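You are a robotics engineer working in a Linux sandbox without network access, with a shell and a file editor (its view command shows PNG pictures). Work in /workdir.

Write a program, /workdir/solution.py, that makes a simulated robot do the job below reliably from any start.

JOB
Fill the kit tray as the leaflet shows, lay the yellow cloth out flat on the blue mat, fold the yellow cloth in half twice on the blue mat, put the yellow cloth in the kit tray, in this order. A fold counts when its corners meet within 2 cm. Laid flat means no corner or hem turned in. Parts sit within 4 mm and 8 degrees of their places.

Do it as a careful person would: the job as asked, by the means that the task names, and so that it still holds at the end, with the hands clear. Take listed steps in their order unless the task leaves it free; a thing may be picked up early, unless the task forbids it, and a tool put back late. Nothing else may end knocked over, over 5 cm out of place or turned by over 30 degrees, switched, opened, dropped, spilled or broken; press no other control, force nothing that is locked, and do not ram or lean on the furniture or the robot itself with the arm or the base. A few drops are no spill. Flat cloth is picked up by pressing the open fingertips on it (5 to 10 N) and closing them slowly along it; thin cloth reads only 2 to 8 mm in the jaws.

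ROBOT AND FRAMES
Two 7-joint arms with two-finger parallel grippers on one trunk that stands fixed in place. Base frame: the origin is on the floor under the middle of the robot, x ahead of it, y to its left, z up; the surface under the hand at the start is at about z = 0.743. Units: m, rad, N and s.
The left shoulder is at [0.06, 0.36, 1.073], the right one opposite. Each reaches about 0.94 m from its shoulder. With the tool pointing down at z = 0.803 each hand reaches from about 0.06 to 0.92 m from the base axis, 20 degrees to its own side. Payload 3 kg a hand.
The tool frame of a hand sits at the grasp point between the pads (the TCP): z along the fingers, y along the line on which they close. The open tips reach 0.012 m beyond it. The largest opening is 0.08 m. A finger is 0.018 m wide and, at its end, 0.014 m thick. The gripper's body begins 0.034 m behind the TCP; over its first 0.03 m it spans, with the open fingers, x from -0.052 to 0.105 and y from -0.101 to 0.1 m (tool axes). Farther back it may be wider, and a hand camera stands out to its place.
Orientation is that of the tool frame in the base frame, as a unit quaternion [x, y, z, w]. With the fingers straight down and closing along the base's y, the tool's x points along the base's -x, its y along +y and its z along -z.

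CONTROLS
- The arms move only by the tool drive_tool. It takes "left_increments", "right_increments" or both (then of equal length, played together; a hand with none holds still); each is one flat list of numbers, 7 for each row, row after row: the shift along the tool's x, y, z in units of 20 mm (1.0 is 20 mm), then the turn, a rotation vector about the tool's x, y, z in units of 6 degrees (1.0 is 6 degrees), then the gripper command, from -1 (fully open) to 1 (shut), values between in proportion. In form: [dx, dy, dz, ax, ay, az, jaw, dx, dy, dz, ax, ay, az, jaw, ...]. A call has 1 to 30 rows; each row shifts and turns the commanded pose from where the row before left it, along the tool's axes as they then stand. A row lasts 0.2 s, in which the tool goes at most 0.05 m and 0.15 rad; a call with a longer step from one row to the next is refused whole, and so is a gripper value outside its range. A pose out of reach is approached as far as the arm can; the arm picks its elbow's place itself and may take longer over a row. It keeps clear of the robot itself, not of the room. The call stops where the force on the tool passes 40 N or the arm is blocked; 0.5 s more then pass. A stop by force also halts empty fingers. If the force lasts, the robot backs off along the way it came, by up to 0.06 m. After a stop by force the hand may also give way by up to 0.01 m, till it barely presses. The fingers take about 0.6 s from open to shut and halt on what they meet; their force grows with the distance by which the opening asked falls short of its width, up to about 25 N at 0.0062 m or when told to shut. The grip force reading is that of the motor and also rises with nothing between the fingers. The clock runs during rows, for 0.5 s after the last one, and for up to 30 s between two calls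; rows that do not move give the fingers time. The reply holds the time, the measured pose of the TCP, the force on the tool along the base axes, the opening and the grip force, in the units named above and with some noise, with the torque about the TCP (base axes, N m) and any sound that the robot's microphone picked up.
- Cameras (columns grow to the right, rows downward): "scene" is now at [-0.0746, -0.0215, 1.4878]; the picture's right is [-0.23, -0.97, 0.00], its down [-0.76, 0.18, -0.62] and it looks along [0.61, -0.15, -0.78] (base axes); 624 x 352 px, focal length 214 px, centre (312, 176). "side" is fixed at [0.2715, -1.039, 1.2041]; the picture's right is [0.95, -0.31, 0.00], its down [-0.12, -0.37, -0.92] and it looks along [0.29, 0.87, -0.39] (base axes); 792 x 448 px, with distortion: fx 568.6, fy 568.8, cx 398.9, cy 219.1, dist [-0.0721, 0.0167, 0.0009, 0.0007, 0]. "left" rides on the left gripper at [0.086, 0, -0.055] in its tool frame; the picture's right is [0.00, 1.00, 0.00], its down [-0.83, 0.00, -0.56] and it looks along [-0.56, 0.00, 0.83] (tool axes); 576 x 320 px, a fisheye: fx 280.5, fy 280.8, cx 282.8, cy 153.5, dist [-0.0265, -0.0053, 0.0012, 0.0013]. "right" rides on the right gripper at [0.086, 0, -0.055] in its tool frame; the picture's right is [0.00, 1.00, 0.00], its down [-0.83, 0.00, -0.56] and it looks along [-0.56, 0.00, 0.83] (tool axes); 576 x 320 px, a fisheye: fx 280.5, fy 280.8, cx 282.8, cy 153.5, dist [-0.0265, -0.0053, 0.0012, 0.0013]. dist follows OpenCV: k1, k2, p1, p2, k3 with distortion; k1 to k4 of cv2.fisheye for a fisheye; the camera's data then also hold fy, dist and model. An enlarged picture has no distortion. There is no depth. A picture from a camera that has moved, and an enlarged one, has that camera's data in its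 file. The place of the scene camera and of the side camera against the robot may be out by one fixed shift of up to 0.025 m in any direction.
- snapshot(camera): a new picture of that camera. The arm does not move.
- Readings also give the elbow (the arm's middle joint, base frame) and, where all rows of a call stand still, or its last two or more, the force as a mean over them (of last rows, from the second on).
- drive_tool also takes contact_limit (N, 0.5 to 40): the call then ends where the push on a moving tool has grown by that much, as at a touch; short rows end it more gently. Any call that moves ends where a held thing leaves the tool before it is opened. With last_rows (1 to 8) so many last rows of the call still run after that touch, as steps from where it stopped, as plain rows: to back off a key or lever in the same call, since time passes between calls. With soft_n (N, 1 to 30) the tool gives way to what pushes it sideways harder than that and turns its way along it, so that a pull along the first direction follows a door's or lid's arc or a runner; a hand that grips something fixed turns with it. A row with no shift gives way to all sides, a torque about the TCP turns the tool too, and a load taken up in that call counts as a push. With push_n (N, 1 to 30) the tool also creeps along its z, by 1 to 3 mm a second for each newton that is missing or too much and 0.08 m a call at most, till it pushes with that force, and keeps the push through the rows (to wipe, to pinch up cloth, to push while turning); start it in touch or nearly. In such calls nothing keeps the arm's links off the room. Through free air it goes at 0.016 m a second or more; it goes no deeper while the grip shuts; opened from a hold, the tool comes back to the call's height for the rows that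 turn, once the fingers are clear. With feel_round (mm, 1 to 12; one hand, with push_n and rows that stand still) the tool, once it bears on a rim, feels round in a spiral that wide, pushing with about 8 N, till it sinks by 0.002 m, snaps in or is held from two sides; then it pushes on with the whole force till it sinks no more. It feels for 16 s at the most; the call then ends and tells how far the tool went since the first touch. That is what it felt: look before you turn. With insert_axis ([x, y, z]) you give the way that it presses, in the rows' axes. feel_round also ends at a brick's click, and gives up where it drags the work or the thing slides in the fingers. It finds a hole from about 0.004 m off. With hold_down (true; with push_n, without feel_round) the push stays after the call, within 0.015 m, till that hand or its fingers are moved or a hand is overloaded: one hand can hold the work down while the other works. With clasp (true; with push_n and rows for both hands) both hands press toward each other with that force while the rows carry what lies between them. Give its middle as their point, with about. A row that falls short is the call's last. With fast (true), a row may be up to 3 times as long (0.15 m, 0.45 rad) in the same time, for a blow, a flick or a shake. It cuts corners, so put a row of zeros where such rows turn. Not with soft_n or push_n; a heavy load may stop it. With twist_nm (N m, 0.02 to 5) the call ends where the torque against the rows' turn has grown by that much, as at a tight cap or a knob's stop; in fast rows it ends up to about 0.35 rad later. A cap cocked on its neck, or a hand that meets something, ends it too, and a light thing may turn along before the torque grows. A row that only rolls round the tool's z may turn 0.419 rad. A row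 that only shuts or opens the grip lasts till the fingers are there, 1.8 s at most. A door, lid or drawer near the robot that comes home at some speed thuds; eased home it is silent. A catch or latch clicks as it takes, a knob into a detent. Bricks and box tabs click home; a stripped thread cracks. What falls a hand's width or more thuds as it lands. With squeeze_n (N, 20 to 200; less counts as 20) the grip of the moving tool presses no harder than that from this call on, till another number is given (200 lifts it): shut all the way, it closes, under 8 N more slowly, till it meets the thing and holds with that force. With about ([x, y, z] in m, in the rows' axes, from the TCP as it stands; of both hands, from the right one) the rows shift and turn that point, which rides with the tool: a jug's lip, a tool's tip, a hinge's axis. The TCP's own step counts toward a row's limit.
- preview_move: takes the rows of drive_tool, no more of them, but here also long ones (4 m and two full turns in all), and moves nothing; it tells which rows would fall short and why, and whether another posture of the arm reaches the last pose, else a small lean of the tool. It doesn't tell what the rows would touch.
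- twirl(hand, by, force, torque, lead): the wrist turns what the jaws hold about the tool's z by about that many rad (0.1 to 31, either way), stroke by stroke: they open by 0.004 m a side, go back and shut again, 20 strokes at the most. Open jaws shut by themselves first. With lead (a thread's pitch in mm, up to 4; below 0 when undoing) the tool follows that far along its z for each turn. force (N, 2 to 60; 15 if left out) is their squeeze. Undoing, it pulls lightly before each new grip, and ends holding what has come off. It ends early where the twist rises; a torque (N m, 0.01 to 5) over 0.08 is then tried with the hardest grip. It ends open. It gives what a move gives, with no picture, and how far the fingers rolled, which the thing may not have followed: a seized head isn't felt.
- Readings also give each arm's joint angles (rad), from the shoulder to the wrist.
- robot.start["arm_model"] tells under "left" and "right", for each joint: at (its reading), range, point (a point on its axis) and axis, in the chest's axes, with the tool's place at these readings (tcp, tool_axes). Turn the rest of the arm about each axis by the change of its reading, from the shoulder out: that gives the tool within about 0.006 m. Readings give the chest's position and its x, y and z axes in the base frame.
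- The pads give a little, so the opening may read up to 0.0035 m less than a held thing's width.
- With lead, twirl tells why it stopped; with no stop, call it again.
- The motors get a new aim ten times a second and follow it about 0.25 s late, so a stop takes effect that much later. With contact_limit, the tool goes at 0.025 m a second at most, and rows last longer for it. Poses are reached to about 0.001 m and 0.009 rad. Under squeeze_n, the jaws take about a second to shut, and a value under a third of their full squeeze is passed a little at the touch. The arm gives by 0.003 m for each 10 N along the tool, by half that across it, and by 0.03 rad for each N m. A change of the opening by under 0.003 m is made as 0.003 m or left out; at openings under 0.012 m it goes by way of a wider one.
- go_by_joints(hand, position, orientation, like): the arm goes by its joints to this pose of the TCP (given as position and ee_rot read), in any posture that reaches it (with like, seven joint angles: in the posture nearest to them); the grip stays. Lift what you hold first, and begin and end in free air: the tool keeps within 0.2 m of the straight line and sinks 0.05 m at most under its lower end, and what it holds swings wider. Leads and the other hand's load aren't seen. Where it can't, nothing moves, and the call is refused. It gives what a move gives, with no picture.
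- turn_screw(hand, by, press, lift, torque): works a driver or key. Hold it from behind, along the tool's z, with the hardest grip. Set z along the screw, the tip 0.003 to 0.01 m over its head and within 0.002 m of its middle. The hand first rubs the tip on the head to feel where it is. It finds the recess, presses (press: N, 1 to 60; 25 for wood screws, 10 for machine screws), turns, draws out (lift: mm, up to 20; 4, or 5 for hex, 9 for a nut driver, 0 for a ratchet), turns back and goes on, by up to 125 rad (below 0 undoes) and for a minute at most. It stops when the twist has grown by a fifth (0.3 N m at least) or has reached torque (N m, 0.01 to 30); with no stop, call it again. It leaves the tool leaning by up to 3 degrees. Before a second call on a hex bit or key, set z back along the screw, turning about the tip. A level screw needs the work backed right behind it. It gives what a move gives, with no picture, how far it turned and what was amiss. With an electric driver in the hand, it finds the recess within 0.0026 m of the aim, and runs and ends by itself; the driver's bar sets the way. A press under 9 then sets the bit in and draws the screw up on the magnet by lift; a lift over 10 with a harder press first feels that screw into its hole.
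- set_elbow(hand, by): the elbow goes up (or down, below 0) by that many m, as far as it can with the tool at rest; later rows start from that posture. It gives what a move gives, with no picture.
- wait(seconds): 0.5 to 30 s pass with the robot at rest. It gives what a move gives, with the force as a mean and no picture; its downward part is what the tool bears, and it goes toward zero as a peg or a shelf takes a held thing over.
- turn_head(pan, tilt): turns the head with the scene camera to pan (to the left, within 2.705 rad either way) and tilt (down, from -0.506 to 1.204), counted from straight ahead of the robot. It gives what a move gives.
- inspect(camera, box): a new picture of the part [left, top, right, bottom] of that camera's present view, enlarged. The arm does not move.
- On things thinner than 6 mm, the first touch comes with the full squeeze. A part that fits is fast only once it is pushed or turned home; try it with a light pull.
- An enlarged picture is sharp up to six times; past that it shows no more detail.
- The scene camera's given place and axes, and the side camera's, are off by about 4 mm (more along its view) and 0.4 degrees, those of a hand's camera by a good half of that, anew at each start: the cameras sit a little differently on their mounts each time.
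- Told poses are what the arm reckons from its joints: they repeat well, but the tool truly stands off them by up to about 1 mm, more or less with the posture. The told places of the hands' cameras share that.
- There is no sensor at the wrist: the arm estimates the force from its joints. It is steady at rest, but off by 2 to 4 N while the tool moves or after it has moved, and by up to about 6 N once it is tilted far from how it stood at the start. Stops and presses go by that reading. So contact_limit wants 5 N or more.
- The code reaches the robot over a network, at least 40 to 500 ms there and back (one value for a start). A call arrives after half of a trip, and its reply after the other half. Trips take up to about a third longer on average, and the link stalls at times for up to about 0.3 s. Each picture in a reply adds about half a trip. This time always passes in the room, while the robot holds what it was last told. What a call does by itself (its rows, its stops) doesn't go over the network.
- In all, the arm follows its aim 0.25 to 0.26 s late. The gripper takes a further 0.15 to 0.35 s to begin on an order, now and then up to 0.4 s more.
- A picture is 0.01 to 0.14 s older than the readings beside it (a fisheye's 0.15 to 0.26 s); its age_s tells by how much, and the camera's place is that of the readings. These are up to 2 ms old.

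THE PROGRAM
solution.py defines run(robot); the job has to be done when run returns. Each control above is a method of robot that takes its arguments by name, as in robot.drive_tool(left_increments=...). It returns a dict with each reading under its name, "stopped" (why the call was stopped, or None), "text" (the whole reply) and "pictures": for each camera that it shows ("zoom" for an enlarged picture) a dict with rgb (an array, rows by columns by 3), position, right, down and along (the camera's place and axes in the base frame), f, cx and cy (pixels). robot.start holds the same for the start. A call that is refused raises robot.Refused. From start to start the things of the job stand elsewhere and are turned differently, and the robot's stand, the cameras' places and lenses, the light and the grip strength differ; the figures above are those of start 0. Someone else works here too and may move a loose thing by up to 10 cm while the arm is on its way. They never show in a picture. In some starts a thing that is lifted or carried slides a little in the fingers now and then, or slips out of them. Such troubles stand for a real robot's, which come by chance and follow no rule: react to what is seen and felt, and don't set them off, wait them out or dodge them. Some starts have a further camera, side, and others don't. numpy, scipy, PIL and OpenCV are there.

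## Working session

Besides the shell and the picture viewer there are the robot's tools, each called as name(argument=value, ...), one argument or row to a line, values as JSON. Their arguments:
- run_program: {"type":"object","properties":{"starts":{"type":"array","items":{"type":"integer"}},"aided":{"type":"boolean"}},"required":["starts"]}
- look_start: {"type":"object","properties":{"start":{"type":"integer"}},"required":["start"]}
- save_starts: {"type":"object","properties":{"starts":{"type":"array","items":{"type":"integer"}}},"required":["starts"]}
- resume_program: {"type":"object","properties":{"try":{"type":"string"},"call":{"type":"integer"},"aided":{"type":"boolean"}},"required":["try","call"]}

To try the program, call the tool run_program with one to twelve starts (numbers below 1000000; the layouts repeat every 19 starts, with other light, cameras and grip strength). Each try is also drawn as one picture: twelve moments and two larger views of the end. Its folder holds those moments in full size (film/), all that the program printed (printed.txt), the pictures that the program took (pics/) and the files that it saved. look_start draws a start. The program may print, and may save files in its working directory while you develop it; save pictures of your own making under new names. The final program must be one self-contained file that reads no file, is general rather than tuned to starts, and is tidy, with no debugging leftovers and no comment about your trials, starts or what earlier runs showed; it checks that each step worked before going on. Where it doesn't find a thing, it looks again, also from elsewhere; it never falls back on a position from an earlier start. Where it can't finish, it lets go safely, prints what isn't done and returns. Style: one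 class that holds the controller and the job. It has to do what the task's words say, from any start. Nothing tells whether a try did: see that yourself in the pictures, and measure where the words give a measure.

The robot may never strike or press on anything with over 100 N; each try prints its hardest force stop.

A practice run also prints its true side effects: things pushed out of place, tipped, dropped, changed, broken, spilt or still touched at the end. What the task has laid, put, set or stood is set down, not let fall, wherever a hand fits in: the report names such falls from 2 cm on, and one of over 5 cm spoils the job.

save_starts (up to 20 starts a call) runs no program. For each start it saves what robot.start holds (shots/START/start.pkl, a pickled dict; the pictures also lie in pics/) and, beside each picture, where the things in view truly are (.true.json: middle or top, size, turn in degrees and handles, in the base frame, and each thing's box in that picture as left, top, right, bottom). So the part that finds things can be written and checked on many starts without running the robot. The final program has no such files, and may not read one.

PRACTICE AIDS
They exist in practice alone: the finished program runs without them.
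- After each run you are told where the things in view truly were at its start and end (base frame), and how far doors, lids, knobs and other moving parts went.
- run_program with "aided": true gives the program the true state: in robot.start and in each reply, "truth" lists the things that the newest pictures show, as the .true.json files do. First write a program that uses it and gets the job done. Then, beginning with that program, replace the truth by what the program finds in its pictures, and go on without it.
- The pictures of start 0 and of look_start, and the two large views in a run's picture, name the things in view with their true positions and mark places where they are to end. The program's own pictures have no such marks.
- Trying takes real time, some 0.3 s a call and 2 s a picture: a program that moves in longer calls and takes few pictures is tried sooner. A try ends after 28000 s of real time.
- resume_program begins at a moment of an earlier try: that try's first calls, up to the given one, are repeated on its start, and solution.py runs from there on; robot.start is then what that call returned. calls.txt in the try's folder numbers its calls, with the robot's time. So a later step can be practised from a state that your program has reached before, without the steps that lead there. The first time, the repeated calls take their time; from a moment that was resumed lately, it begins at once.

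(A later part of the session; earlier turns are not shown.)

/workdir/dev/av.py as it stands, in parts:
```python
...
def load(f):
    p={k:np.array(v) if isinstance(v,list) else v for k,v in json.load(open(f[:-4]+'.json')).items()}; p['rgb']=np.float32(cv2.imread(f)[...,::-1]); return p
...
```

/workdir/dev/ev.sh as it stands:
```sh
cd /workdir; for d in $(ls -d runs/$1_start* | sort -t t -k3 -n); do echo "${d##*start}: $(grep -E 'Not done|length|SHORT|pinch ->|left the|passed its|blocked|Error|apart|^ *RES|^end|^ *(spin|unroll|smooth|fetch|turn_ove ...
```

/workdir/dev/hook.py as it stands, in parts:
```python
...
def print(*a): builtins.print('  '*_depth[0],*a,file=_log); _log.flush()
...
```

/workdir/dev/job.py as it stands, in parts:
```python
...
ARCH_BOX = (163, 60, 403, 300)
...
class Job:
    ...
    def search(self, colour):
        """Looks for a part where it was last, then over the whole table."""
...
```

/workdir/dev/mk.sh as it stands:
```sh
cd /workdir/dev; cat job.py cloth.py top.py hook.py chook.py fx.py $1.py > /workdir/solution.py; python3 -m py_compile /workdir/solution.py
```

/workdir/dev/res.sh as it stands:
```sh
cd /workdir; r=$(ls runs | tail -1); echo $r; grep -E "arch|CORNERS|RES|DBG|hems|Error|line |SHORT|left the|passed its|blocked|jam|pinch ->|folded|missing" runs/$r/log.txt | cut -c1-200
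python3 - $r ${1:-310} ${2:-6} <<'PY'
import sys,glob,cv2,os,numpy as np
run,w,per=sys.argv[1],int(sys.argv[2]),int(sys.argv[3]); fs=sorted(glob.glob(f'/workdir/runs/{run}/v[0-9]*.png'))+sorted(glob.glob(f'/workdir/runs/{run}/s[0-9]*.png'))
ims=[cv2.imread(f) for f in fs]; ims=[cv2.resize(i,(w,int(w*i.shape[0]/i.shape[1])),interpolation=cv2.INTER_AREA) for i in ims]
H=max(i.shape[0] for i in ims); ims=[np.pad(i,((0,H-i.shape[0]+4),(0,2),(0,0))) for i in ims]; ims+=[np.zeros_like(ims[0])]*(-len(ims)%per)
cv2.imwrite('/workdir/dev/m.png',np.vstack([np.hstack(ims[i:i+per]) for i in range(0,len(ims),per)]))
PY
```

```bash
cd /workdir; sh dev/res.sh 300 6; sh dev/mk.sh d6; tail -3 solution.py
```

```text
143_start51
 folded 2 0.1492 0.1514 0.953 [3. 3. 5. 0.] [145. 148. 151. 142.]
 RES f2 T [16] c 9
 CORNERS 2 9 -3 z0 | -5 -1 z13 | -7 0 z0 | 3 4 z1
 RES F2 top 0.768 c 9
 DBG shut fwd [-119. -126. -131. -128.] side [-76. -82. -81. -72.] z [ 0. 14.  0.  1.] gap 13 [0.0035]
 DBG up fwd [-113. -122. -125. -122.] side [-60. -63. -64. -54.] z [ 0. 12.  0.  0.] gap 13 [0.0035]
 DBG down fwd [-129. -131. -133. -133.] side [-82. -76. -81. -77.] z [ 1. 13.  2.  1.] gap 6 [0.0035]
 folded 3 0.1507 0.1522 0.967 [2. 3. 0. 4.] [148. 150. 151. 148.]
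 RES f3 T [6] c 30
 CORNERS 3 -3 -2 z1 | 2 0 z13 | -2 1 z1 | 1 1 z1
 RES T top 0.757 c 30
        while True: print('RES done' if J.fold_and_stow(J.lay_flat()) else 'RES redo')
    except LookupError as e: print('Not done',e)
CAP=450
```

run_program(
  starts=[77,78,79,80,81,82,83,84,85,86,87,88],
  aided=true,
)

```text
start 77: the program ran to its end; ended at 563 s after 263 calls; force stops 0; side effects: none; picture: runs/144_start77/film.png
truly, at the start (base frame, m): green service fuse middle [0.555, 0.367, 0.765], turned 113.0 degrees; red service fuse middle [0.491, 0.33, 0.765], turned 100.0 degrees; blue service fuse middle [0.611, 0.164, 0.765], turned -81.0 degrees; yellow service fuse middle [0.492, 0.249, 0.765], turned -9.0 degrees; purple tape roll middle [0.579, 0.275, 0.749], turned 74.0 degrees; yellow cloth middle [0.803, 0.257, 0.758], its own corners [[0.84, 0.346, 0.741], [0.787, 0.278, 0.741], [0.7, 0.189, 0.741], [0.892, 0.2, 0.742]], 26% lying open; blue mat top [0.66, -0.07, 0.743], turned -90.0 degrees; kit tray top [0.59, -0.415, 0.744], turned -90.0 degrees
truly, at the end (base frame, m): green service fuse middle [0.659, 0.606, 0.765], turned 21.0 degrees; red service fuse middle [0.601, 0.605, 0.765], turned 14.0 degrees; blue service fuse middle [0.624, 0.281, 0.765], turned -150.0 degrees; yellow service fuse middle [0.487, 0.606, 0.765], turned -65.0 degrees; purple tape roll middle [0.729, 0.607, 0.749], turned -7.0 degrees; yellow cloth middle [0.692, 0.032, 0.755], its own corners [[0.766, -0.089, 0.744], [0.755, -0.074, 0.744], [0.563, 0.034, 0.744], [0.563, 0.027, 0.745]], 36% lying open; blue mat top [0.66, -0.07, 0.743], turned -90.0 degrees; kit tray top [0.59, -0.415, 0.744], turned -90.0 degrees

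start 78: the program ran to its end; ended at 535 s after 220 calls; force stops 0; side effects: none; picture: runs/144_start78/film.png
truly, at the start (base frame, m): green service fuse middle [0.355, 0.205, 0.765], turned 42.0 degrees; red service fuse middle [0.437, 0.375, 0.765], turned 46.0 degrees; blue service fuse middle [0.3, 0.24, 0.765], turned -159.0 degrees; yellow service fuse middle [0.319, 0.287, 0.765], turned 104.0 degrees; purple tape roll middle [0.479, 0.29, 0.749], turned -55.0 degrees; yellow cloth middle [0.579, 0.257, 0.757], its own corners [[0.622, 0.357, 0.741], [0.572, 0.292, 0.74], [0.484, 0.179, 0.744], [0.62, 0.238, 0.743]], 20% lying open; blue mat top [0.51, -0.02, 0.743], turned -90.0 degrees; kit tray top [0.44, -0.365, 0.744], turned -90.0 degrees
truly, at the end (base frame, m): green service fuse middle [0.534, 0.662, 0.765], turned -16.0 degrees; red service fuse middle [0.471, 0.66, 0.765], turned -43.0 degrees; blue service fuse middle [0.3, 0.24, 0.765], turned -159.0 degrees; yellow service fuse middle [0.359, 0.66, 0.765], turned -30.0 degrees; purple tape roll middle [0.6, 0.661, 0.749], turned -136.0 degrees; yellow cloth middle [0.482, 0.313, 0.754], its own corners [[0.447, 0.385, 0.745], [0.424, 0.272, 0.741], [0.491, 0.189, 0.741], [0.457, 0.412, 0.744]], 26% lying open; blue mat top [0.51, -0.02, 0.743], turned -90.0 degrees; kit tray top [0.44, -0.365, 0.744], turned -90.0 degrees; kit tray middle [0.48, -0.365, 0.76], turned -90.0 degrees

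start 79: the program ran to its end; ended at 530 s after 200 calls; force stops 0; side effects: none; picture: runs/144_start79/film.png
truly, at the start (base frame, m): green service fuse middle [0.537, 0.388, 0.765], turned -107.0 degrees; red service fuse middle [0.542, 0.439, 0.765], turned 121.0 degrees; blue service fuse middle [0.452, 0.457, 0.765], turned 46.0 degrees; yellow service fuse middle [0.428, 0.223, 0.765], turned 49.0 degrees; purple tape roll middle [0.519, 0.29, 0.749], turned 51.0 degrees; yellow cloth middle [0.706, 0.252, 0.758], its own corners [[0.742, 0.346, 0.741], [0.7, 0.27, 0.741], [0.62, 0.17, 0.744], [0.647, 0.289, 0.741]], 24% lying open; blue mat top [0.61, -0.02, 0.743], turned -90.0 degrees; kit tray top [0.54, -0.365, 0.744], turned -90.0 degrees
truly, at the end (base frame, m): green service fuse middle [0.623, 0.658, 0.765], turned 164.0 degrees; red service fuse middle [0.554, 0.657, 0.765], turned -28.0 degrees; blue service fuse middle [0.479, 0.594, 0.751], turned -34.0 degrees; yellow service fuse middle [0.442, 0.659, 0.765], turned -21.0 degrees; purple tape roll middle [0.497, 0.292, 0.749], turned 64.0 degrees; yellow cloth middle [0.541, 0.027, 0.748], its own corners [[0.651, 0.147, 0.745], [0.569, -0.108, 0.749], [0.577, -0.122, 0.744], [0.529, 0.105, 0.744]], 49% lying open; blue mat top [0.61, -0.02, 0.743], turned -90.0 degrees; kit tray top [0.54, -0.365, 0.744], turned -90.0 degrees

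start 80: the program ran to its end; ended at 631 s after 223 calls; force stops 0; side effects: none; picture: runs/144_start80/film.png
truly, at the start (base frame, m): green service fuse middle [0.476, 0.241, 0.765], turned 13.0 degrees; red service fuse middle [0.479, 0.125, 0.765], turned -175.0 degrees; blue service fuse middle [0.371, 0.134, 0.765], turned -141.0 degrees; yellow service fuse middle [0.616, 0.153, 0.765], turned -145.0 degrees; purple tape roll middle [0.579, 0.245, 0.749], turned 30.0 degrees; yellow cloth middle [0.765, 0.214, 0.761], its own corners [[0.796, 0.308, 0.741], [0.75, 0.226, 0.741], [0.685, 0.103, 0.741], [0.701, 0.255, 0.741]], 24% lying open; blue mat top [0.61, -0.12, 0.743], turned -90.0 degrees; kit tray top [0.54, -0.465, 0.744], turned -90.0 degrees
truly, at the end (base frame, m): green service fuse middle [0.62, 0.559, 0.765], turned -61.0 degrees; red service fuse middle [0.553, 0.559, 0.765], turned 134.0 degrees; blue service fuse middle [0.491, 0.56, 0.765], turned 163.0 degrees; yellow service fuse middle [0.435, 0.559, 0.765], turned 144.0 degrees; purple tape roll middle [0.625, 0.38, 0.749], turned 1.0 degrees; yellow cloth middle [0.595, -0.105, 0.745], its own corners [[0.732, -0.26, 0.755], [0.442, -0.239, 0.744], [0.462, 0.055, 0.745], [0.737, 0.014, 0.744]], 97% lying open; blue mat top [0.61, -0.12, 0.743], turned -90.0 degrees; kit tray top [0.54, -0.465, 0.744], turned -90.0 degrees

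start 81: the program ran to its end; ended at 518 s after 228 calls; force stops 0; side effects: none; picture: runs/144_start81/film.png
truly, at the start (base frame, m): green service fuse middle [0.502, 0.121, 0.765], turned 100.0 degrees; red service fuse middle [0.552, 0.155, 0.765], turned 126.0 degrees; blue service fuse middle [0.434, 0.272, 0.765], turned -96.0 degrees; yellow service fuse middle [0.504, 0.21, 0.765], turned 155.0 degrees; purple tape roll middle [0.55, 0.381, 0.749], turned 166.0 degrees; yellow cloth middle [0.738, 0.197, 0.761], its own corners [[0.778, 0.286, 0.741], [0.749, 0.202, 0.741], [0.67, 0.084, 0.743], [0.657, 0.203, 0.742]], 22% lying open; blue mat top [0.61, -0.12, 0.743], turned -90.0 degrees; kit tray top [0.54, -0.465, 0.744], turned -90.0 degrees; kit tray middle [0.58, -0.465, 0.76], turned -90.0 degrees; service kit leaflet middle [0.982, -0.351, 0.873], turned -79.0 degrees
truly, at the end (base frame, m): green service fuse middle [0.608, 0.558, 0.765], turned 40.0 degrees; red service fuse middle [0.551, 0.561, 0.765], turned 40.0 degrees; blue service fuse middle [0.493, 0.561, 0.765], turned -172.0 degrees; yellow service fuse middle [0.432, 0.561, 0.765], turned 82.0 degrees; purple tape roll middle [0.678, 0.56, 0.749], turned 74.0 degrees; yellow cloth middle [0.57, -0.089, 0.748], its own corners [[0.474, -0.077, 0.744], [0.486, -0.083, 0.746], [0.478, -0.12, 0.745], [0.483, -0.109, 0.748]], 27% lying open; blue mat top [0.61, -0.12, 0.743], turned -90.0 degrees; kit tray top [0.54, -0.465, 0.744], turned -90.0 degrees

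start 82: the program ran to its end; ended at 459 s after 213 calls; force stops 0; side effects: none; picture: runs/144_start82/film.png
truly, at the start (base frame, m): green service fuse middle [0.554, 0.199, 0.765], turned 24.0 degrees; red service fuse middle [0.615, 0.169, 0.765], turned -7.0 degrees; blue service fuse middle [0.499, 0.191, 0.765], turned 0.0 degrees; yellow service fuse middle [0.533, 0.306, 0.765], turned -10.0 degrees; purple tape roll middle [0.673, 0.327, 0.749], turned 97.0 degrees; yellow cloth middle [0.746, 0.254, 0.758], its own corners [[0.816, 0.332, 0.741], [0.744, 0.291, 0.741], [0.62, 0.161, 0.74], [0.775, 0.275, 0.78]], 23% lying open; blue mat top [0.66, -0.07, 0.743], turned -90.0 degrees; kit tray top [0.59, -0.415, 0.744], turned -90.0 degrees; kit tray middle [0.63, -0.415, 0.76], turned -90.0 degrees
truly, at the end (base frame, m): green service fuse middle [0.657, 0.614, 0.765], turned -43.0 degrees; red service fuse middle [0.587, 0.597, 0.751], turned -48.0 degrees; blue service fuse middle [0.54, 0.616, 0.765], turned -71.0 degrees; yellow service fuse middle [0.478, 0.613, 0.765], turned -95.0 degrees; purple tape roll middle [0.729, 0.613, 0.749], turned 10.0 degrees; yellow cloth middle [0.575, -0.043, 0.749], its own corners [[0.492, -0.08, 0.744], [0.477, -0.07, 0.749], [0.468, -0.06, 0.746], [0.483, -0.041, 0.744]], 26% lying open; blue mat top [0.66, -0.07, 0.743], turned -90.0 degrees; kit tray top [0.59, -0.415, 0.744], turned -90.0 degrees

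start 83: the program ran to its end; ended at 592 s after 259 calls; force stops 0; side effects: none; picture: runs/144_start83/film.png
truly, at the start (base frame, m): green service fuse middle [0.37, 0.237, 0.765], turned 173.0 degrees; red service fuse middle [0.402, 0.105, 0.765], turned 164.0 degrees; blue service fuse middle [0.452, 0.141, 0.765], turned -154.0 degrees; yellow service fuse middle [0.472, 0.047, 0.765], turned -91.0 degrees; purple tape roll middle [0.557, 0.17, 0.749], turned -172.0 degrees; yellow cloth middle [0.681, 0.111, 0.759], its own corners [[0.714, 0.197, 0.741], [0.679, 0.109, 0.74], [0.588, 0.018, 0.744], [0.622, 0.169, 0.742]], 25% lying open; blue mat top [0.56, -0.17, 0.743], turned -90.0 degrees; kit tray top [0.49, -0.515, 0.744], turned -90.0 degrees; kit tray middle [0.53, -0.515, 0.76], turned -90.0 degrees
truly, at the end (base frame, m): green service fuse middle [0.57, 0.507, 0.765], turned 105.0 degrees; red service fuse middle [0.51, 0.504, 0.765], turned 105.0 degrees; blue service fuse middle [0.449, 0.506, 0.765], turned 114.0 degrees; yellow service fuse middle [0.389, 0.505, 0.765], turned -143.0 degrees; purple tape roll middle [0.634, 0.507, 0.749], turned 119.0 degrees; yellow cloth middle [0.604, -0.117, 0.751], its own corners [[0.663, -0.246, 0.749], [0.476, -0.127, 0.745], [0.467, -0.116, 0.744], [0.641, -0.23, 0.762]], 41% lying open; blue mat top [0.56, -0.17, 0.743], turned -90.0 degrees; kit tray top [0.49, -0.515, 0.744], turned -90.0 degrees

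start 84: the program ran to its end; ended at 567 s after 239 calls; force stops 0; side effects: none; picture: runs/144_start84/film.png
truly, at the start (base frame, m): green service fuse middle [0.429, 0.2, 0.765], turned -178.0 degrees; red service fuse middle [0.506, 0.205, 0.765], turned 51.0 degrees; blue service fuse middle [0.575, 0.168, 0.765], turned -175.0 degrees; yellow service fuse middle [0.635, 0.261, 0.765], turned 157.0 degrees; purple tape roll middle [0.47, 0.314, 0.749], turned 4.0 degrees; yellow cloth middle [0.723, 0.226, 0.756], its own corners [[0.746, 0.329, 0.741], [0.72, 0.239, 0.74], [0.667, 0.092, 0.741], [0.643, 0.248, 0.76]], 26% lying open; blue mat top [0.61, -0.12, 0.743], turned -90.0 degrees; kit tray top [0.54, -0.465, 0.744], turned -90.0 degrees; kit tray middle [0.58, -0.465, 0.76], turned -90.0 degrees
truly, at the end (base frame, m): green service fuse middle [0.614, 0.556, 0.765], turned 114.0 degrees; red service fuse middle [0.555, 0.556, 0.765], turned -18.0 degrees; blue service fuse middle [0.498, 0.533, 0.751], turned 175.0 degrees; yellow service fuse middle [0.433, 0.558, 0.765], turned 74.0 degrees; purple tape roll middle [0.681, 0.558, 0.749], turned -80.0 degrees; yellow cloth middle [0.598, -0.105, 0.753], its own corners [[0.499, -0.126, 0.744], [0.507, -0.106, 0.745], [0.527, -0.138, 0.744], [0.497, -0.123, 0.745]], 24% lying open; blue mat top [0.61, -0.12, 0.743], turned -90.0 degrees; kit tray top [0.54, -0.465, 0.744], turned -90.0 degrees

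start 85: the program ran to its end; ended at 588 s after 258 calls; force stops 0; side effects: none; picture: runs/144_start85/film.png
truly, at the start (base frame, m): green service fuse middle [0.479, 0.261, 0.765], turned -166.0 degrees; red service fuse middle [0.542, 0.485, 0.765], turned -65.0 degrees; blue service fuse middle [0.476, 0.373, 0.765], turned -56.0 degrees; yellow service fuse middle [0.426, 0.331, 0.765], turned 90.0 degrees; purple tape roll middle [0.379, 0.45, 0.749], turned 112.0 degrees; yellow cloth middle [0.679, 0.313, 0.76], its own corners [[0.693, 0.427, 0.741], [0.664, 0.343, 0.741], [0.627, 0.194, 0.744], [0.613, 0.242, 0.741]], 22% lying open; blue mat top [0.56, 0.03, 0.743], turned -90.0 degrees; kit tray top [0.49, -0.315, 0.744], turned -90.0 degrees; kit tray middle [0.53, -0.315, 0.76], turned -90.0 degrees
truly, at the end (base frame, m): green service fuse middle [0.568, 0.706, 0.765], turned 105.0 degrees; red service fuse middle [0.505, 0.707, 0.765], turned -167.0 degrees; blue service fuse middle [0.447, 0.706, 0.765], turned -147.0 degrees; yellow service fuse middle [0.386, 0.707, 0.765], turned 6.0 degrees; purple tape roll middle [0.634, 0.707, 0.749], turned 7.0 degrees; yellow cloth middle [0.546, 0.054, 0.748], its own corners [[0.448, 0.047, 0.746], [0.498, 0.032, 0.744], [0.451, 0.033, 0.757], [0.451, 0.05, 0.747]], 27% lying open; blue mat top [0.56, 0.03, 0.743], turned -90.0 degrees; kit tray top [0.49, -0.315, 0.744], turned -90.0 degrees

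start 86: the program ran to its end; ended at 575 s after 234 calls; force stops 1, the hardest at 40 N; side effects: none; picture: runs/144_start86/film.png
truly, at the start (base frame, m): green service fuse middle [0.42, 0.114, 0.765], turned -169.0 degrees; red service fuse middle [0.494, 0.118, 0.765], turned -69.0 degrees; blue service fuse middle [0.36, 0.104, 0.765], turned -143.0 degrees; yellow service fuse middle [0.509, 0.246, 0.765], turned 9.0 degrees; purple tape roll middle [0.554, 0.319, 0.749], turned -132.0 degrees; yellow cloth middle [0.697, 0.123, 0.76], its own corners [[0.746, 0.229, 0.741], [0.689, 0.155, 0.741], [0.588, 0.03, 0.744], [0.736, 0.145, 0.788]], 23% lying open; blue mat top [0.56, -0.17, 0.743], turned -90.0 degrees; kit tray top [0.49, -0.515, 0.744], turned -90.0 degrees; kit tray middle [0.53, -0.515, 0.76], turned -90.0 degrees; service kit leaflet middle [0.964, -0.367, 0.873], turned -102.0 degrees
truly, at the end (base frame, m): green service fuse middle [0.559, 0.512, 0.765], turned 136.0 degrees; red service fuse middle [0.518, 0.405, 0.751], turned -169.0 degrees; blue service fuse middle [0.453, 0.508, 0.765], turned 159.0 degrees; yellow service fuse middle [0.385, 0.51, 0.765], turned -68.0 degrees; purple tape roll middle [0.631, 0.51, 0.749], turned 138.0 degrees; yellow cloth middle [0.49, -0.487, 0.746], its own corners [[0.424, -0.413, 0.747], [0.421, -0.428, 0.741], [0.433, -0.413, 0.741], [0.436, -0.412, 0.741]], 23% lying open; blue mat top [0.56, -0.17, 0.743], turned -90.0 degrees; kit tray top [0.524, -0.658, 0.744], turned -73.0 degrees

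start 87: the program ran to its end; ended at 531 s after 228 calls; force stops 0; side effects: none; picture: runs/144_start87/film.png
truly, at the start (base frame, m): green service fuse middle [0.496, 0.135, 0.765], turned 11.0 degrees; red service fuse middle [0.49, 0.221, 0.765], turned 76.0 degrees; blue service fuse middle [0.354, 0.121, 0.765], turned 103.0 degrees; yellow service fuse middle [0.403, 0.11, 0.765], turned -31.0 degrees; purple tape roll middle [0.518, 0.352, 0.749], turned 127.0 degrees; yellow cloth middle [0.636, 0.165, 0.758], its own corners [[0.682, 0.262, 0.741], [0.64, 0.187, 0.741], [0.57, 0.045, 0.744], [0.554, 0.148, 0.741]], 22% lying open; blue mat top [0.56, -0.12, 0.743], turned -90.0 degrees; kit tray top [0.49, -0.465, 0.744], turned -90.0 degrees; service kit leaflet middle [0.881, -0.418, 0.873], turned -93.0 degrees; kit tray middle [0.53, -0.465, 0.76], turned -90.0 degrees
truly, at the end (base frame, m): green service fuse middle [0.549, 0.564, 0.751], turned -94.0 degrees; red service fuse middle [0.497, 0.56, 0.765], turned 16.0 degrees; blue service fuse middle [0.445, 0.56, 0.765], turned 49.0 degrees; yellow service fuse middle [0.384, 0.558, 0.765], turned -84.0 degrees; purple tape roll middle [0.63, 0.558, 0.749], turned 38.0 degrees; yellow cloth middle [0.544, -0.078, 0.751], its own corners [[0.453, -0.121, 0.752], [0.458, -0.106, 0.747], [0.445, -0.06, 0.745], [0.469, -0.052, 0.755]], 28% lying open; blue mat top [0.56, -0.12, 0.743], turned -90.0 degrees; kit tray top [0.49, -0.465, 0.744], turned -90.0 degrees

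start 88: the program ran to its end; ended at 498 s after 210 calls; force stops 0; side effects: sk green fuse on the floor; picture: runs/144_start88/film.png
truly, at the start (base frame, m): green service fuse middle [0.69, 0.303, 0.765], turned 58.0 degrees; red service fuse middle [0.561, 0.197, 0.765], turned 121.0 degrees; blue service fuse middle [0.441, 0.405, 0.765], turned -136.0 degrees; yellow service fuse middle [0.658, 0.201, 0.765], turned 131.0 degrees; purple tape roll middle [0.482, 0.228, 0.749], turned 173.0 degrees; yellow cloth middle [0.737, 0.304, 0.759], its own corners [[0.769, 0.417, 0.741], [0.735, 0.335, 0.741], [0.662, 0.188, 0.74], [0.707, 0.302, 0.778]], 22% lying open; blue mat top [0.66, -0.07, 0.743], turned -90.0 degrees; kit tray top [0.59, -0.415, 0.744], turned -90.0 degrees; kit tray middle [0.63, -0.415, 0.76], turned -90.0 degrees; service kit leaflet middle [0.997, -0.299, 0.873], turned -98.0 degrees
truly, at the end (base frame, m): green service fuse middle [0.55, 0.298, 0.011], turned 168.0 degrees; red service fuse middle [0.604, 0.583, 0.751], turned -9.0 degrees; blue service fuse middle [0.544, 0.603, 0.765], turned 129.0 degrees; yellow service fuse middle [0.483, 0.606, 0.765], turned 53.0 degrees; purple tape roll middle [0.728, 0.602, 0.749], turned 103.0 degrees; yellow cloth middle [0.591, -0.4, 0.747], its own corners [[0.525, -0.327, 0.756], [0.527, -0.326, 0.754], [0.528, -0.325, 0.753], [0.529, -0.326, 0.746]], 25% lying open; blue mat top [0.66, -0.07, 0.743], turned -90.0 degrees; kit tray top [0.59, -0.415, 0.744], turned -90.0 degrees; kit tray middle [0.63, -0.415, 0.76], turned -90.0 degrees
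```

```bash
cd /workdir; sh dev/ev.sh 144
```

```text
77: LOST  start t 69 c 25 unfold p L0.288 p L0.335 p A261-283T p A183-223F turn_over0 spin0 turn_over3 p A235-240T turn_over3 p A235-25F  flat 0.96 288 407 t 334 c 132 LOST pF[0.0019, 0.0]  f1 F [251, 255] c 146  redo turn_over3 p A240-246F smooth-1  flat 0.99 286 411 t 419 c 173 p  f1 T [6, 10] c 190 p  f2 F [281] c 225  f1 F [6, 13] c 225 p  redo  Not done time 
78: SHORT SHORT  start t 72 c 25 unfold pF[0.0] p L0.201 pF[0.0] p L0.211 p L0.158 p L0.117 p L0.198 p L0.257 unfold p L0.294 p L0.262 p L0.299 p L0.166 p L0.268 p L0.220  Not done time 
79: LOST LOST  start t 80 c 24 unfold p L0.337 SHORT pF[0.045] p A280-330F unfold pF[0.0] p L0.163 p L0.306 p A295-343T p A217-230T unfold p L0.253 p L0.215 p L0.260 p L0.292 p A264-271T  Not done time 
80: LOST  start t 77 c 24 unfold p L0.313 p A263-294T unfold pF[0.0] p L0.209 p L0.289 p L0.311 p A255-290T p A172-200T turn_over3 p A234-249F unroll2 turn_over3 p A234-247F unroll3 smooth-1 smooth1 turn_over3 p A236-242T  Not done time 
81:  start t 75 c 25 unfold p L0.265 p L0.331 p A261-284T unfold p L0.173 p L0.331 p A280-325T p A169-201T turn_over3 p A234-246F smooth-1  flat 0.99 289 410 t 396 c 160 p  f1 T [8, 27] c 177 p  f2 F [43] c 218  f1 F [12, 13] c 220  redo  Not done time 
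82:  start t 72 c 25 unfold p L0.341 p A271-305T p A192-220T turn_over3 p A237-25F SHORT SHORT turn_over3 pF[0.0021, 0.0] spin3 turn_over3 p A224-234T smooth-1 smooth1  flat 0.98 289 404 t 340 c 142 p  f1 T [6, 8] c 159 p  f2 T [40] c 203  f1 F [13, 18] c 205  redo  Not done time 
83:  start t 77 c 25 unfold p L0.322 p A267-317F unfold p L0.236 p L0.251 p L0.299 p L0.272 p L0.342 p A282-319T p A143-164T turn_over3 p A237-247F smooth-1 unroll0  flat 0.95 282 391 t 481 c 195 p  f1 T [18, 25] c 214 p  f2 F [235] c 251  f1 F [14, 27] c 251  redo  Not done time 
84:  start t 81 c 25 unfold p L0.250 p L0.319 p A251-295T p A162-197T turn_over3 p A233-247F turn_over3 p A235-247F smooth-1 smooth1  flat 0.97 285 402 t 380 c 139 p  f1 T [12, 19] c 158 p  f2 F [265] c 193  f1 F [9, 19] c 193 p  f2 T [37] c 229  f1 F [3, 19] c 231  redo  Not done time 
85:  start t 74 c 24 unfold p L0.273 LOST pF[0.0] p L0.293 p L0.303 p A238-288F unfold p L0.259 p L0.320 p A255-295T p A147-168T turn_over2 spin2 turn_over3 p A233-248F turn_over3 p A241-25F  flat 0.98 272 398 t 475 c 193 p  f1 T [16, 17] c 212 p  f2 T [52] c 248  f1 F [4, 14] c 250  redo  Not done time 
86: LOST  start t 78 c 25 unfold p L0.342 p A276-318T p A176-195T turn_over0 spin0 turn_over3 p A224-230T turn_over3 p A227-240F unroll2 smooth-1 smooth1  flat 0.96 266 395 t 392 c 147 p  f1 T [5, 13] c 164 p  f2 T [23] c 202 FORCE  f3 F [21] c 225  done  Not done time 
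87:  start t 72 c 24 unfold LOST p L0.290 pF[0.0] p L0.238 p L0.304 p A254-302F p A181-208T turn_over2 spin2 turn_over3 p A240-246F turn_over3 p A225-236F smooth-1 smooth1  flat 0.99 286 406 t 417 c 168 p  f1 T [4, 11] c 185 p  f2 F [70] c 220  f1 F [15, 25] c 220  redo  Not done time 
88:  start t 78 c 24 unfold p L0.318 p A252-301F p A159-198F turn_over3 p A238-25F unroll1 turn_over3 p A224-238F  flat 0.98 286 410 t 333 c 124 p  f1 T [5, 5] c 141 p  f2 T [21] c 177  f3 T [4] c 201  done  Not done time 
```

```bash
cd /workdir; for s in 77 81 82 83 84 85 86 87 88; do echo "== $s"; awk '/RES f1 T/{p=1} p' runs/144_start$s/log.txt | grep -E "arch|DBG|RES f[23]|SHORT|stopped|jam|folded [23]|passed" | cut -c1-170 | head -24; done
```

```text
== 77
   DBG strip fwd [ 151.  144. -148. -146.] side [ 2.  9. -2. -8.] z [1. 0. 0. 1.]
   arch 0.0010000000000000009 0.015
   arch 0.0010000000000000009 0.015
   arch 0.0010000000000000009 0.014
   arch 0.0015000000000000013 0.01
   arch 0.004937500000000001 0.024
   arch 0.010312499999999999 0.024
   DBG landed fwd [ 141.  128. -137. -136.] side [-27. -22. -35. -40.] z [0. 0. 0. 0.] gap 278 [0.0016, 0.05]
 folded 2 0.1582 0.2804 0.839 [ 1.  1.  1. -1.] [279. 147. 252. 128.]
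 RES f2 F [281] c 225
   DBG strip fwd [ 143.  131. -138. -136.] side [ 3.  9. -3. -9.] z [0. 0. 0. 1.]
   arch 0.012187499999999999 0.016
   arch 0.015312500000000001 0.014
   arch 0.015437500000000002 0.014
   arch 0.01575 0.015
   arch 0.0164375 0.024
   arch 0.0154375 0.031
   DBG landed fwd [ 125.  109. -106. -103.] side [-30. -24. -57. -62.] z [0. 0. 0. 1.] gap 233 [0.0022, 0.05]
== 81
   DBG strip fwd [ 141.  150. -145. -146.] side [-6. -4. 19. -9.] z [0. 0. 0. 0.]
   arch 0.01175 0.043
   arch 0.017 0.045
   arch 0.026499999999999996 0.043
   arch 0.0323125 0.035
   DBG shut fwd [ 113.  120. -116. -109.] side [-73. -71. -49. -78.] z [1. 2. 0. 0.] gap 237 [0.0024, 0.0021]
   DBG up fwd [ -5.  -3.  -5. -18.] side [-63. -48. -47. -78.] z [47. 12. 30. 47.] gap 34 [0.0024, 0.0021]
   DBG down fwd [-111. -139. -126. -107.] side [-77. -58. -56. -89.] z [4. 0. 2. 0.] gap 45 [0.0024, 0.0021]
   DBG landed fwd [-115. -141. -128. -113.] side [-75. -55. -52. -87.] z [4. 0. 2. 1.] gap 43 [0.0304, 0.0301]
 folded 2 0.1581 0.1637 0.871 [24.  3.  2.  4.] [163. 142. 143. 159.]
 RES f2 F [43] c 218
== 82
   DBG strip fwd [ 150.  146. -149. -148.] side [-1.  3. -5.  3.] z [0. 0. 2. 2.]
   arch 0.0136875 0.022
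   arch 0.0169375 0.025
   arch 0.0205 0.021
   arch 0.02375 0.017
   jam [0.0098]
   DBG shut fwd [ 118.  118. -123. -115.] side [-72. -69. -79. -75.] z [0. 0. 1. 3.] gap 241 [0.0024, 0.0028]
   DBG up fwd [  7. -11. -14. -24.] side [-69. -59. -76. -82.] z [41. 28. 30. 51.] gap 33 [0.0024, 0.0028]
   DBG down fwd [ -95. -125. -126. -111.] side [-87. -62. -86. -89.] z [0. 0. 2. 5.] gap 39 [0.0024, 0.0028]
   DBG landed fwd [ -95. -125. -126. -113.] side [-88. -62. -86. -89.] z [0. 0. 2. 5.] gap 40 [0.0304, 0.0297]
 folded 2 0.1546 0.1554 0.911 [9. 6. 5. 6.] [159. 138. 145. 156.]
 RES f2 T [40] c 203
== 83
   DBG strip fwd [ 130.  154. -133. -151.] side [  8.  18. -13. -12.] z [16.  5.  1.  0.]
   jam [0.0081]
   arch 0.008937500000000001 0.022
   arch 0.012625 0.02
   arch 0.0156875 0.016
   arch 0.0173125 0.01
   arch 0.013499999999999998 0.01
   arch 0.0123125 0.014
   DBG landed fwd [  96.  125.  -97. -110.] side [-45. -44. -65. -62.] z [19.  5.  0.  0.] gap 235 [0.0018, 0.0498]
 folded 2 0.1593 0.2494 0.861 [-1.  8.  2.  3.] [231. 151. 251. 141.]
 RES f2 F [235] c 251
== 84
   DBG strip fwd [ 139.  151. -139. -151.] side [-6. -1. -4. 11.] z [1. 0. 0. 2.]
   arch 0.0032499999999999994 0.005
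   arch 0.004812500000000001 0.007
   arch 0.0045000000000000005 0.013
   arch 0.005499999999999998 0.01
   arch 0.007375 0.01
   arch 0.009562500000000002 0.021
   DBG landed fwd [ 124.  134. -117. -130.] side [-42. -39. -58. -44.] z [0. 0. 0. 2.] gap 264 [0.002, 0.0497]
 folded 2 0.1449 0.2631 0.925 [10. -2.  4.  2.] [257. 141. 250. 147.]
 RES f2 F [265] c 193
   DBG strip fwd [ 122.  131. -120. -134.] side [  4.   7. -12.   1.] z [0. 0. 0. 2.]
   arch 0.0315 0.019
   DBG shut fwd [ 96. 104. -89. -94.] side [-51. -48. -67. -62.] z [0. 0. 0. 1.] gap 199 [0.0025, 0.0034]
   DBG up fwd [ 26.   3.  -6. -16.] side [-61. -50. -67. -61.] z [62. 52. 62. 65.] gap 42 [0.0025, 0.0034]
   DBG down fwd [-66. -99. -96. -97.] side [-66. -49. -68. -66.] z [0. 1. 0. 3.] gap 37 [0.0027, 0.0034]
   DBG landed fwd [ -68. -102.  -98. -101.] side [-66. -50. -71. -70.] z [0. 1. 0. 1.] gap 38 [0.0297, 0.0295]
 folded 2 0.1469 0.1503 0.945 [7. 1. 2. 5.] [148. 139. 141. 149.]
 RES f2 T [37] c 229
== 85
   DBG strip fwd [ 141.  141. -135. -146.] side [-11.   7.   7.  -4.] z [23.  0.  7. 19.]
   arch 0.022625 0.017
   DBG shut fwd [ 109.  116. -109. -113.] side [-70. -70. -51. -66.] z [15.  0.  7. 13.] gap 228 [0.0025, 0.0034]
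   DBG up fwd [ 24. -13. -18. -19.] side [-72. -68. -68. -82.] z [56. 37. 45. 54.] gap 44 [0.0025, 0.0034]
   DBG down fwd [ -76. -124. -124. -112.] side [-56. -78. -73. -86.] z [ 0.  2.  2. 13.] gap 52 [0.0027, 0.0034]
   DBG landed fwd [ -76. -124. -124. -113.] side [-57. -77. -73. -86.] z [ 0.  2.  3. 13.] gap 52 [0.0298, 0.0304]
 folded 2 0.1509 0.1604 0.933 [10.  1.  6.  1.] [164. 146. 150. 137.]
 RES f2 T [52] c 248
== 86
   DBG strip fwd [ 144.  133. -136. -141.] side [-2.  5. -1. -2.] z [8. 6. 0. 0.]
   arch 0.0206875 0.021
   arch 0.027375 0.016
   DBG shut fwd [  97.   89. -114. -114.] side [-80. -73. -72. -74.] z [7. 4. 0. 0.] gap 211 [0.0021, 0.0036]
   DBG up fwd [27. 20. 19. -1.] side [-89. -77. -64. -80.] z [65. 64. 43. 50.] gap 29 [0.0021, 0.0036]
   DBG down fwd [ -92. -104. -110. -110.] side [-91. -81. -76. -93.] z [ 0.  0.  4. 12.] gap 24 [0.0021, 0.0033]
   DBG landed fwd [ -93. -103. -112. -111.] side [-91. -81. -77. -93.] z [ 0.  0.  4. 13.] gap 24 [0.03, 0.0303]
 folded 2 0.1489 0.1515 0.959 [6. 1. 5. 3.] [151. 145. 149. 144.]
 RES f2 T [23] c 202
   DBG shut fwd [-110. -121. -126. -126.] side [-94. -84. -79. -95.] z [ 0.  0.  2. 12.] gap 22 [0.0042]
   DBG up fwd [-114. -130. -130. -132.] side [-56. -41. -38. -52.] z [0. 0. 0. 5.] gap 24 [0.0021]
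   ~ 218 {} stopped in row 6 (right hand): the force on the tool passed its limit at 40 r[0.4905, -0.5268, 0.7921] F[-2.0, 1.9, 2.3] w0.0021
   DBG down fwd [-109. -125. -126. -125.] side [-72. -58. -56. -68.] z [-3. -3. -3.  3.] gap 23 [0.0021]
 folded 3 0.1496 0.1525 0.86 [13.  1.  0.  6.] [156. 105. 141. 168.]
 RES f3 F [21] c 225
== 87
   DBG strip fwd [ 149.  145. -152. -142.] side [-1.  1.  2. -3.] z [0. 0. 0. 7.]
   arch 0.0245 0.011
   DBG shut fwd [ 117.  120. -127. -115.] side [-68. -62. -58. -61.] z [0. 0. 0. 7.] gap 247 [0.0029, 0.0025]
   DBG up fwd [ 29.   3. -22.  -4.] side [-72.  -6. -15. -63.] z [50.  9.  4. 49.] gap 76 [0.0029, 0.0025]
   DBG down fwd [-108. -136. -152. -113.] side [-83. -17. -38. -69.] z [ 8. 11.  1.  3.] gap 72 [0.0029, 0.0025]
   DBG landed fwd [-109. -139. -153. -114.] side [-84. -19. -41. -69.] z [ 8. 11.  1.  3.] gap 71 [0.0298, 0.0304]
 folded 2 0.167 0.173 0.808 [30.  3.  2. -3.] [134. 140. 137. 163.]
 RES f2 F [70] c 220
== 88
   DBG strip fwd [ 146.  149. -145. -150.] side [-11.  -8.   9.  10.] z [3. 0. 0. 2.]
   arch 0.0345 0.011
   DBG shut fwd [ 108.  112. -116. -121.] side [-79. -77. -62. -62.] z [3. 0. 0. 2.] gap 233 [0.0032, 0.0032]
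   DBG up fwd [  2.  -8. -10. -25.] side [-79. -70. -72. -76.] z [49. 38. 41. 45.] gap 27 [0.0034, 0.0032]
   DBG down fwd [ -91. -108. -109. -113.] side [-88. -86. -84. -89.] z [0. 4. 5. 5.] gap 22 [0.0034, 0.0032]
   DBG landed fwd [ -93. -110. -111. -115.] side [-89. -86. -85. -90.] z [0. 4. 5. 7.] gap 21 [0.0304, 0.0302]
 folded 2 0.1501 0.151 0.967 [4. 1. 2. 3.] [149. 145. 148. 150.]
 RES f2 T [21] c 177
   DBG shut fwd [-106. -123. -123. -126.] side [-91. -87. -87. -90.] z [0. 5. 6. 8.] gap 20 [0.0038]
   DBG up fwd [-103. -119. -120. -121.] side [-73. -67. -66. -69.] z [0. 5. 6. 7.] gap 18 [0.0035]
   DBG down fwd [-136. -137. -136. -135.] side [-62. -63. -64. -66.] z [ 2.  9. 10. 12.] gap 4 [0.0037]
 folded 3 0.1508 0.1513 0.964 [2. 1. 1. 4.] [145. 147. 148. 152.]
 RES f3 T [4] c 201
```

```bash
cd /workdir; cat dev/f2v.py; for s in 77 81 82 83 84 85 86 87 88; do echo $s $(ls runs/144_start$s | grep -E '^s[0-9]' | tr '\n' ' '); done; ls runs/144_start81/pics | tail -30 | tr '\n' ' '
```

```text
import sys,glob,re,cv2,numpy as np,os
run=sys.argv[1]; ims=[]
for d in sorted(glob.glob(f'/workdir/runs/{run}_start*')):
    L=open(d+'/log.txt').read().split('\n'); last=None; views=[]; pend=None; fresh=False
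    for l in L:
        m=re.search(r'VIEW (\d+)',l)
        if m: last=int(m.group(1))
        if 'first_fold arr' in l: fresh=True; flat=last
        if 'second_fold arr' in l and fresh: pend=last; fresh=False
        m=re.search(r'RES f2 . \[(\d+)',l)
        if m and pend: views.append((flat,pend,last,m.group(1))); pend=None
    for f,a,b,g in views:
        for v in (a,b):
            im=cv2.imread(f'{d}/v{v:02d}.png')[60:480,60:480]; im=cv2.resize(im,(245,245),interpolation=cv2.INTER_AREA)
            cv2.putText(im,d[-2:]+(' '+g if v==b else ''),(4,240),0,0.7,(255,255,255),2); ims.append(im)
per=8; ims+=[np.zeros_like(ims[0])]*(-len(ims)%per)
cv2.imwrite('/workdir/dev/m.png',np.vstack([np.hstack(ims[i:i+per]) for i in range(0,len(ims),per)]))
77
81 s01.png s02.png
82 s01.png s02.png s03.png
83
84 s01.png s02.png s03.png
85 s01.png s02.png s03.png
86 s01.png s02.png s03.png s04.png s05.png
87 s01.png s02.png
88 s01.png s02.png s03.png s04.png s05.png s06.png
229_zoom.json 229_zoom.png 232_zoom.json 232_zoom.png 234_zoom.json 234_zoom.png 236_zoom.json 236_zoom.png 238_zoom.json 238_zoom.png 241_scene.json 241_scene.png 242_zoom.json 242_zoom.png 245_scene.json 245_scene.png 247_scene.json 247_scene.png 250_scene.json 250_scene.png 257_zoom.json 257_zoom.png 259_zoom.json 259_zoom.png 261_zoom.json 261_zoom.png 263_zoom.json 263_zoom.png 267_zoom.json 267_zoom.png 
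```

```bash
cd /workdir; python3 - <<'EOF'
import cv2,numpy as np,re,glob,json
rows=[]
for s in (77,81,82,83,84,85,86,87,88):
    d=f'runs/144_start{s}'; L=open(d+'/log.txt').read().split('\n'); last=None; v=[]
    for l in L:
        m=re.search(r'VIEW (\d+)',l)
        if m: last=int(m.group(1))
        if 'second_fold arr' in l and not v: v.append(last)
        if 'RES f2' in l and len(v)==1: v.append(last)
    ims=[cv2.imread(f'{d}/v{k:02d}.png')[60:480,60:480] for k in v]
    # arch pictures: zooms with ARCH_BOX
    ar=[]
    for j in sorted(glob.glob(d+'/pics/*_zoom.json')):
        c=json.load(open(j)); 
        if abs(c['position'][2]-0.855)<0.02 and abs(c['along'][2])<0.7: ar.append(j[:-4]+'png')
    n=len([l for l in L if l.strip().startswith('arch')]); ar=ar[:min(n,6)]
    pics=[ims[0]]+[cv2.imread(a) for a in ([ar[0],ar[len(ar)//2],ar[-1]] if ar else [])]+[cv2.imread(f) for f in sorted(glob.glob(d+'/s0*.png'))[:2]]
    pics+= [np.zeros((9,9,3),np.uint8)]*(6-len(pics))+[ims[1]]
    row=np.hstack([cv2.resize(p,(215,215),interpolation=cv2.INTER_AREA) for p in pics]); cv2.putText(row,str(s),(4,205),0,0.7,(255,255,255),2); rows.append(row); print(s,n,len(ar))
cv2.imwrite('dev/m.png',np.vstack(rows))
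EOF
```

```text
77 12 6
81 4 4
82 4 4
83 6 6
84 7 6
85 1 1
86 2 2
87 1 1
88 1 1
```

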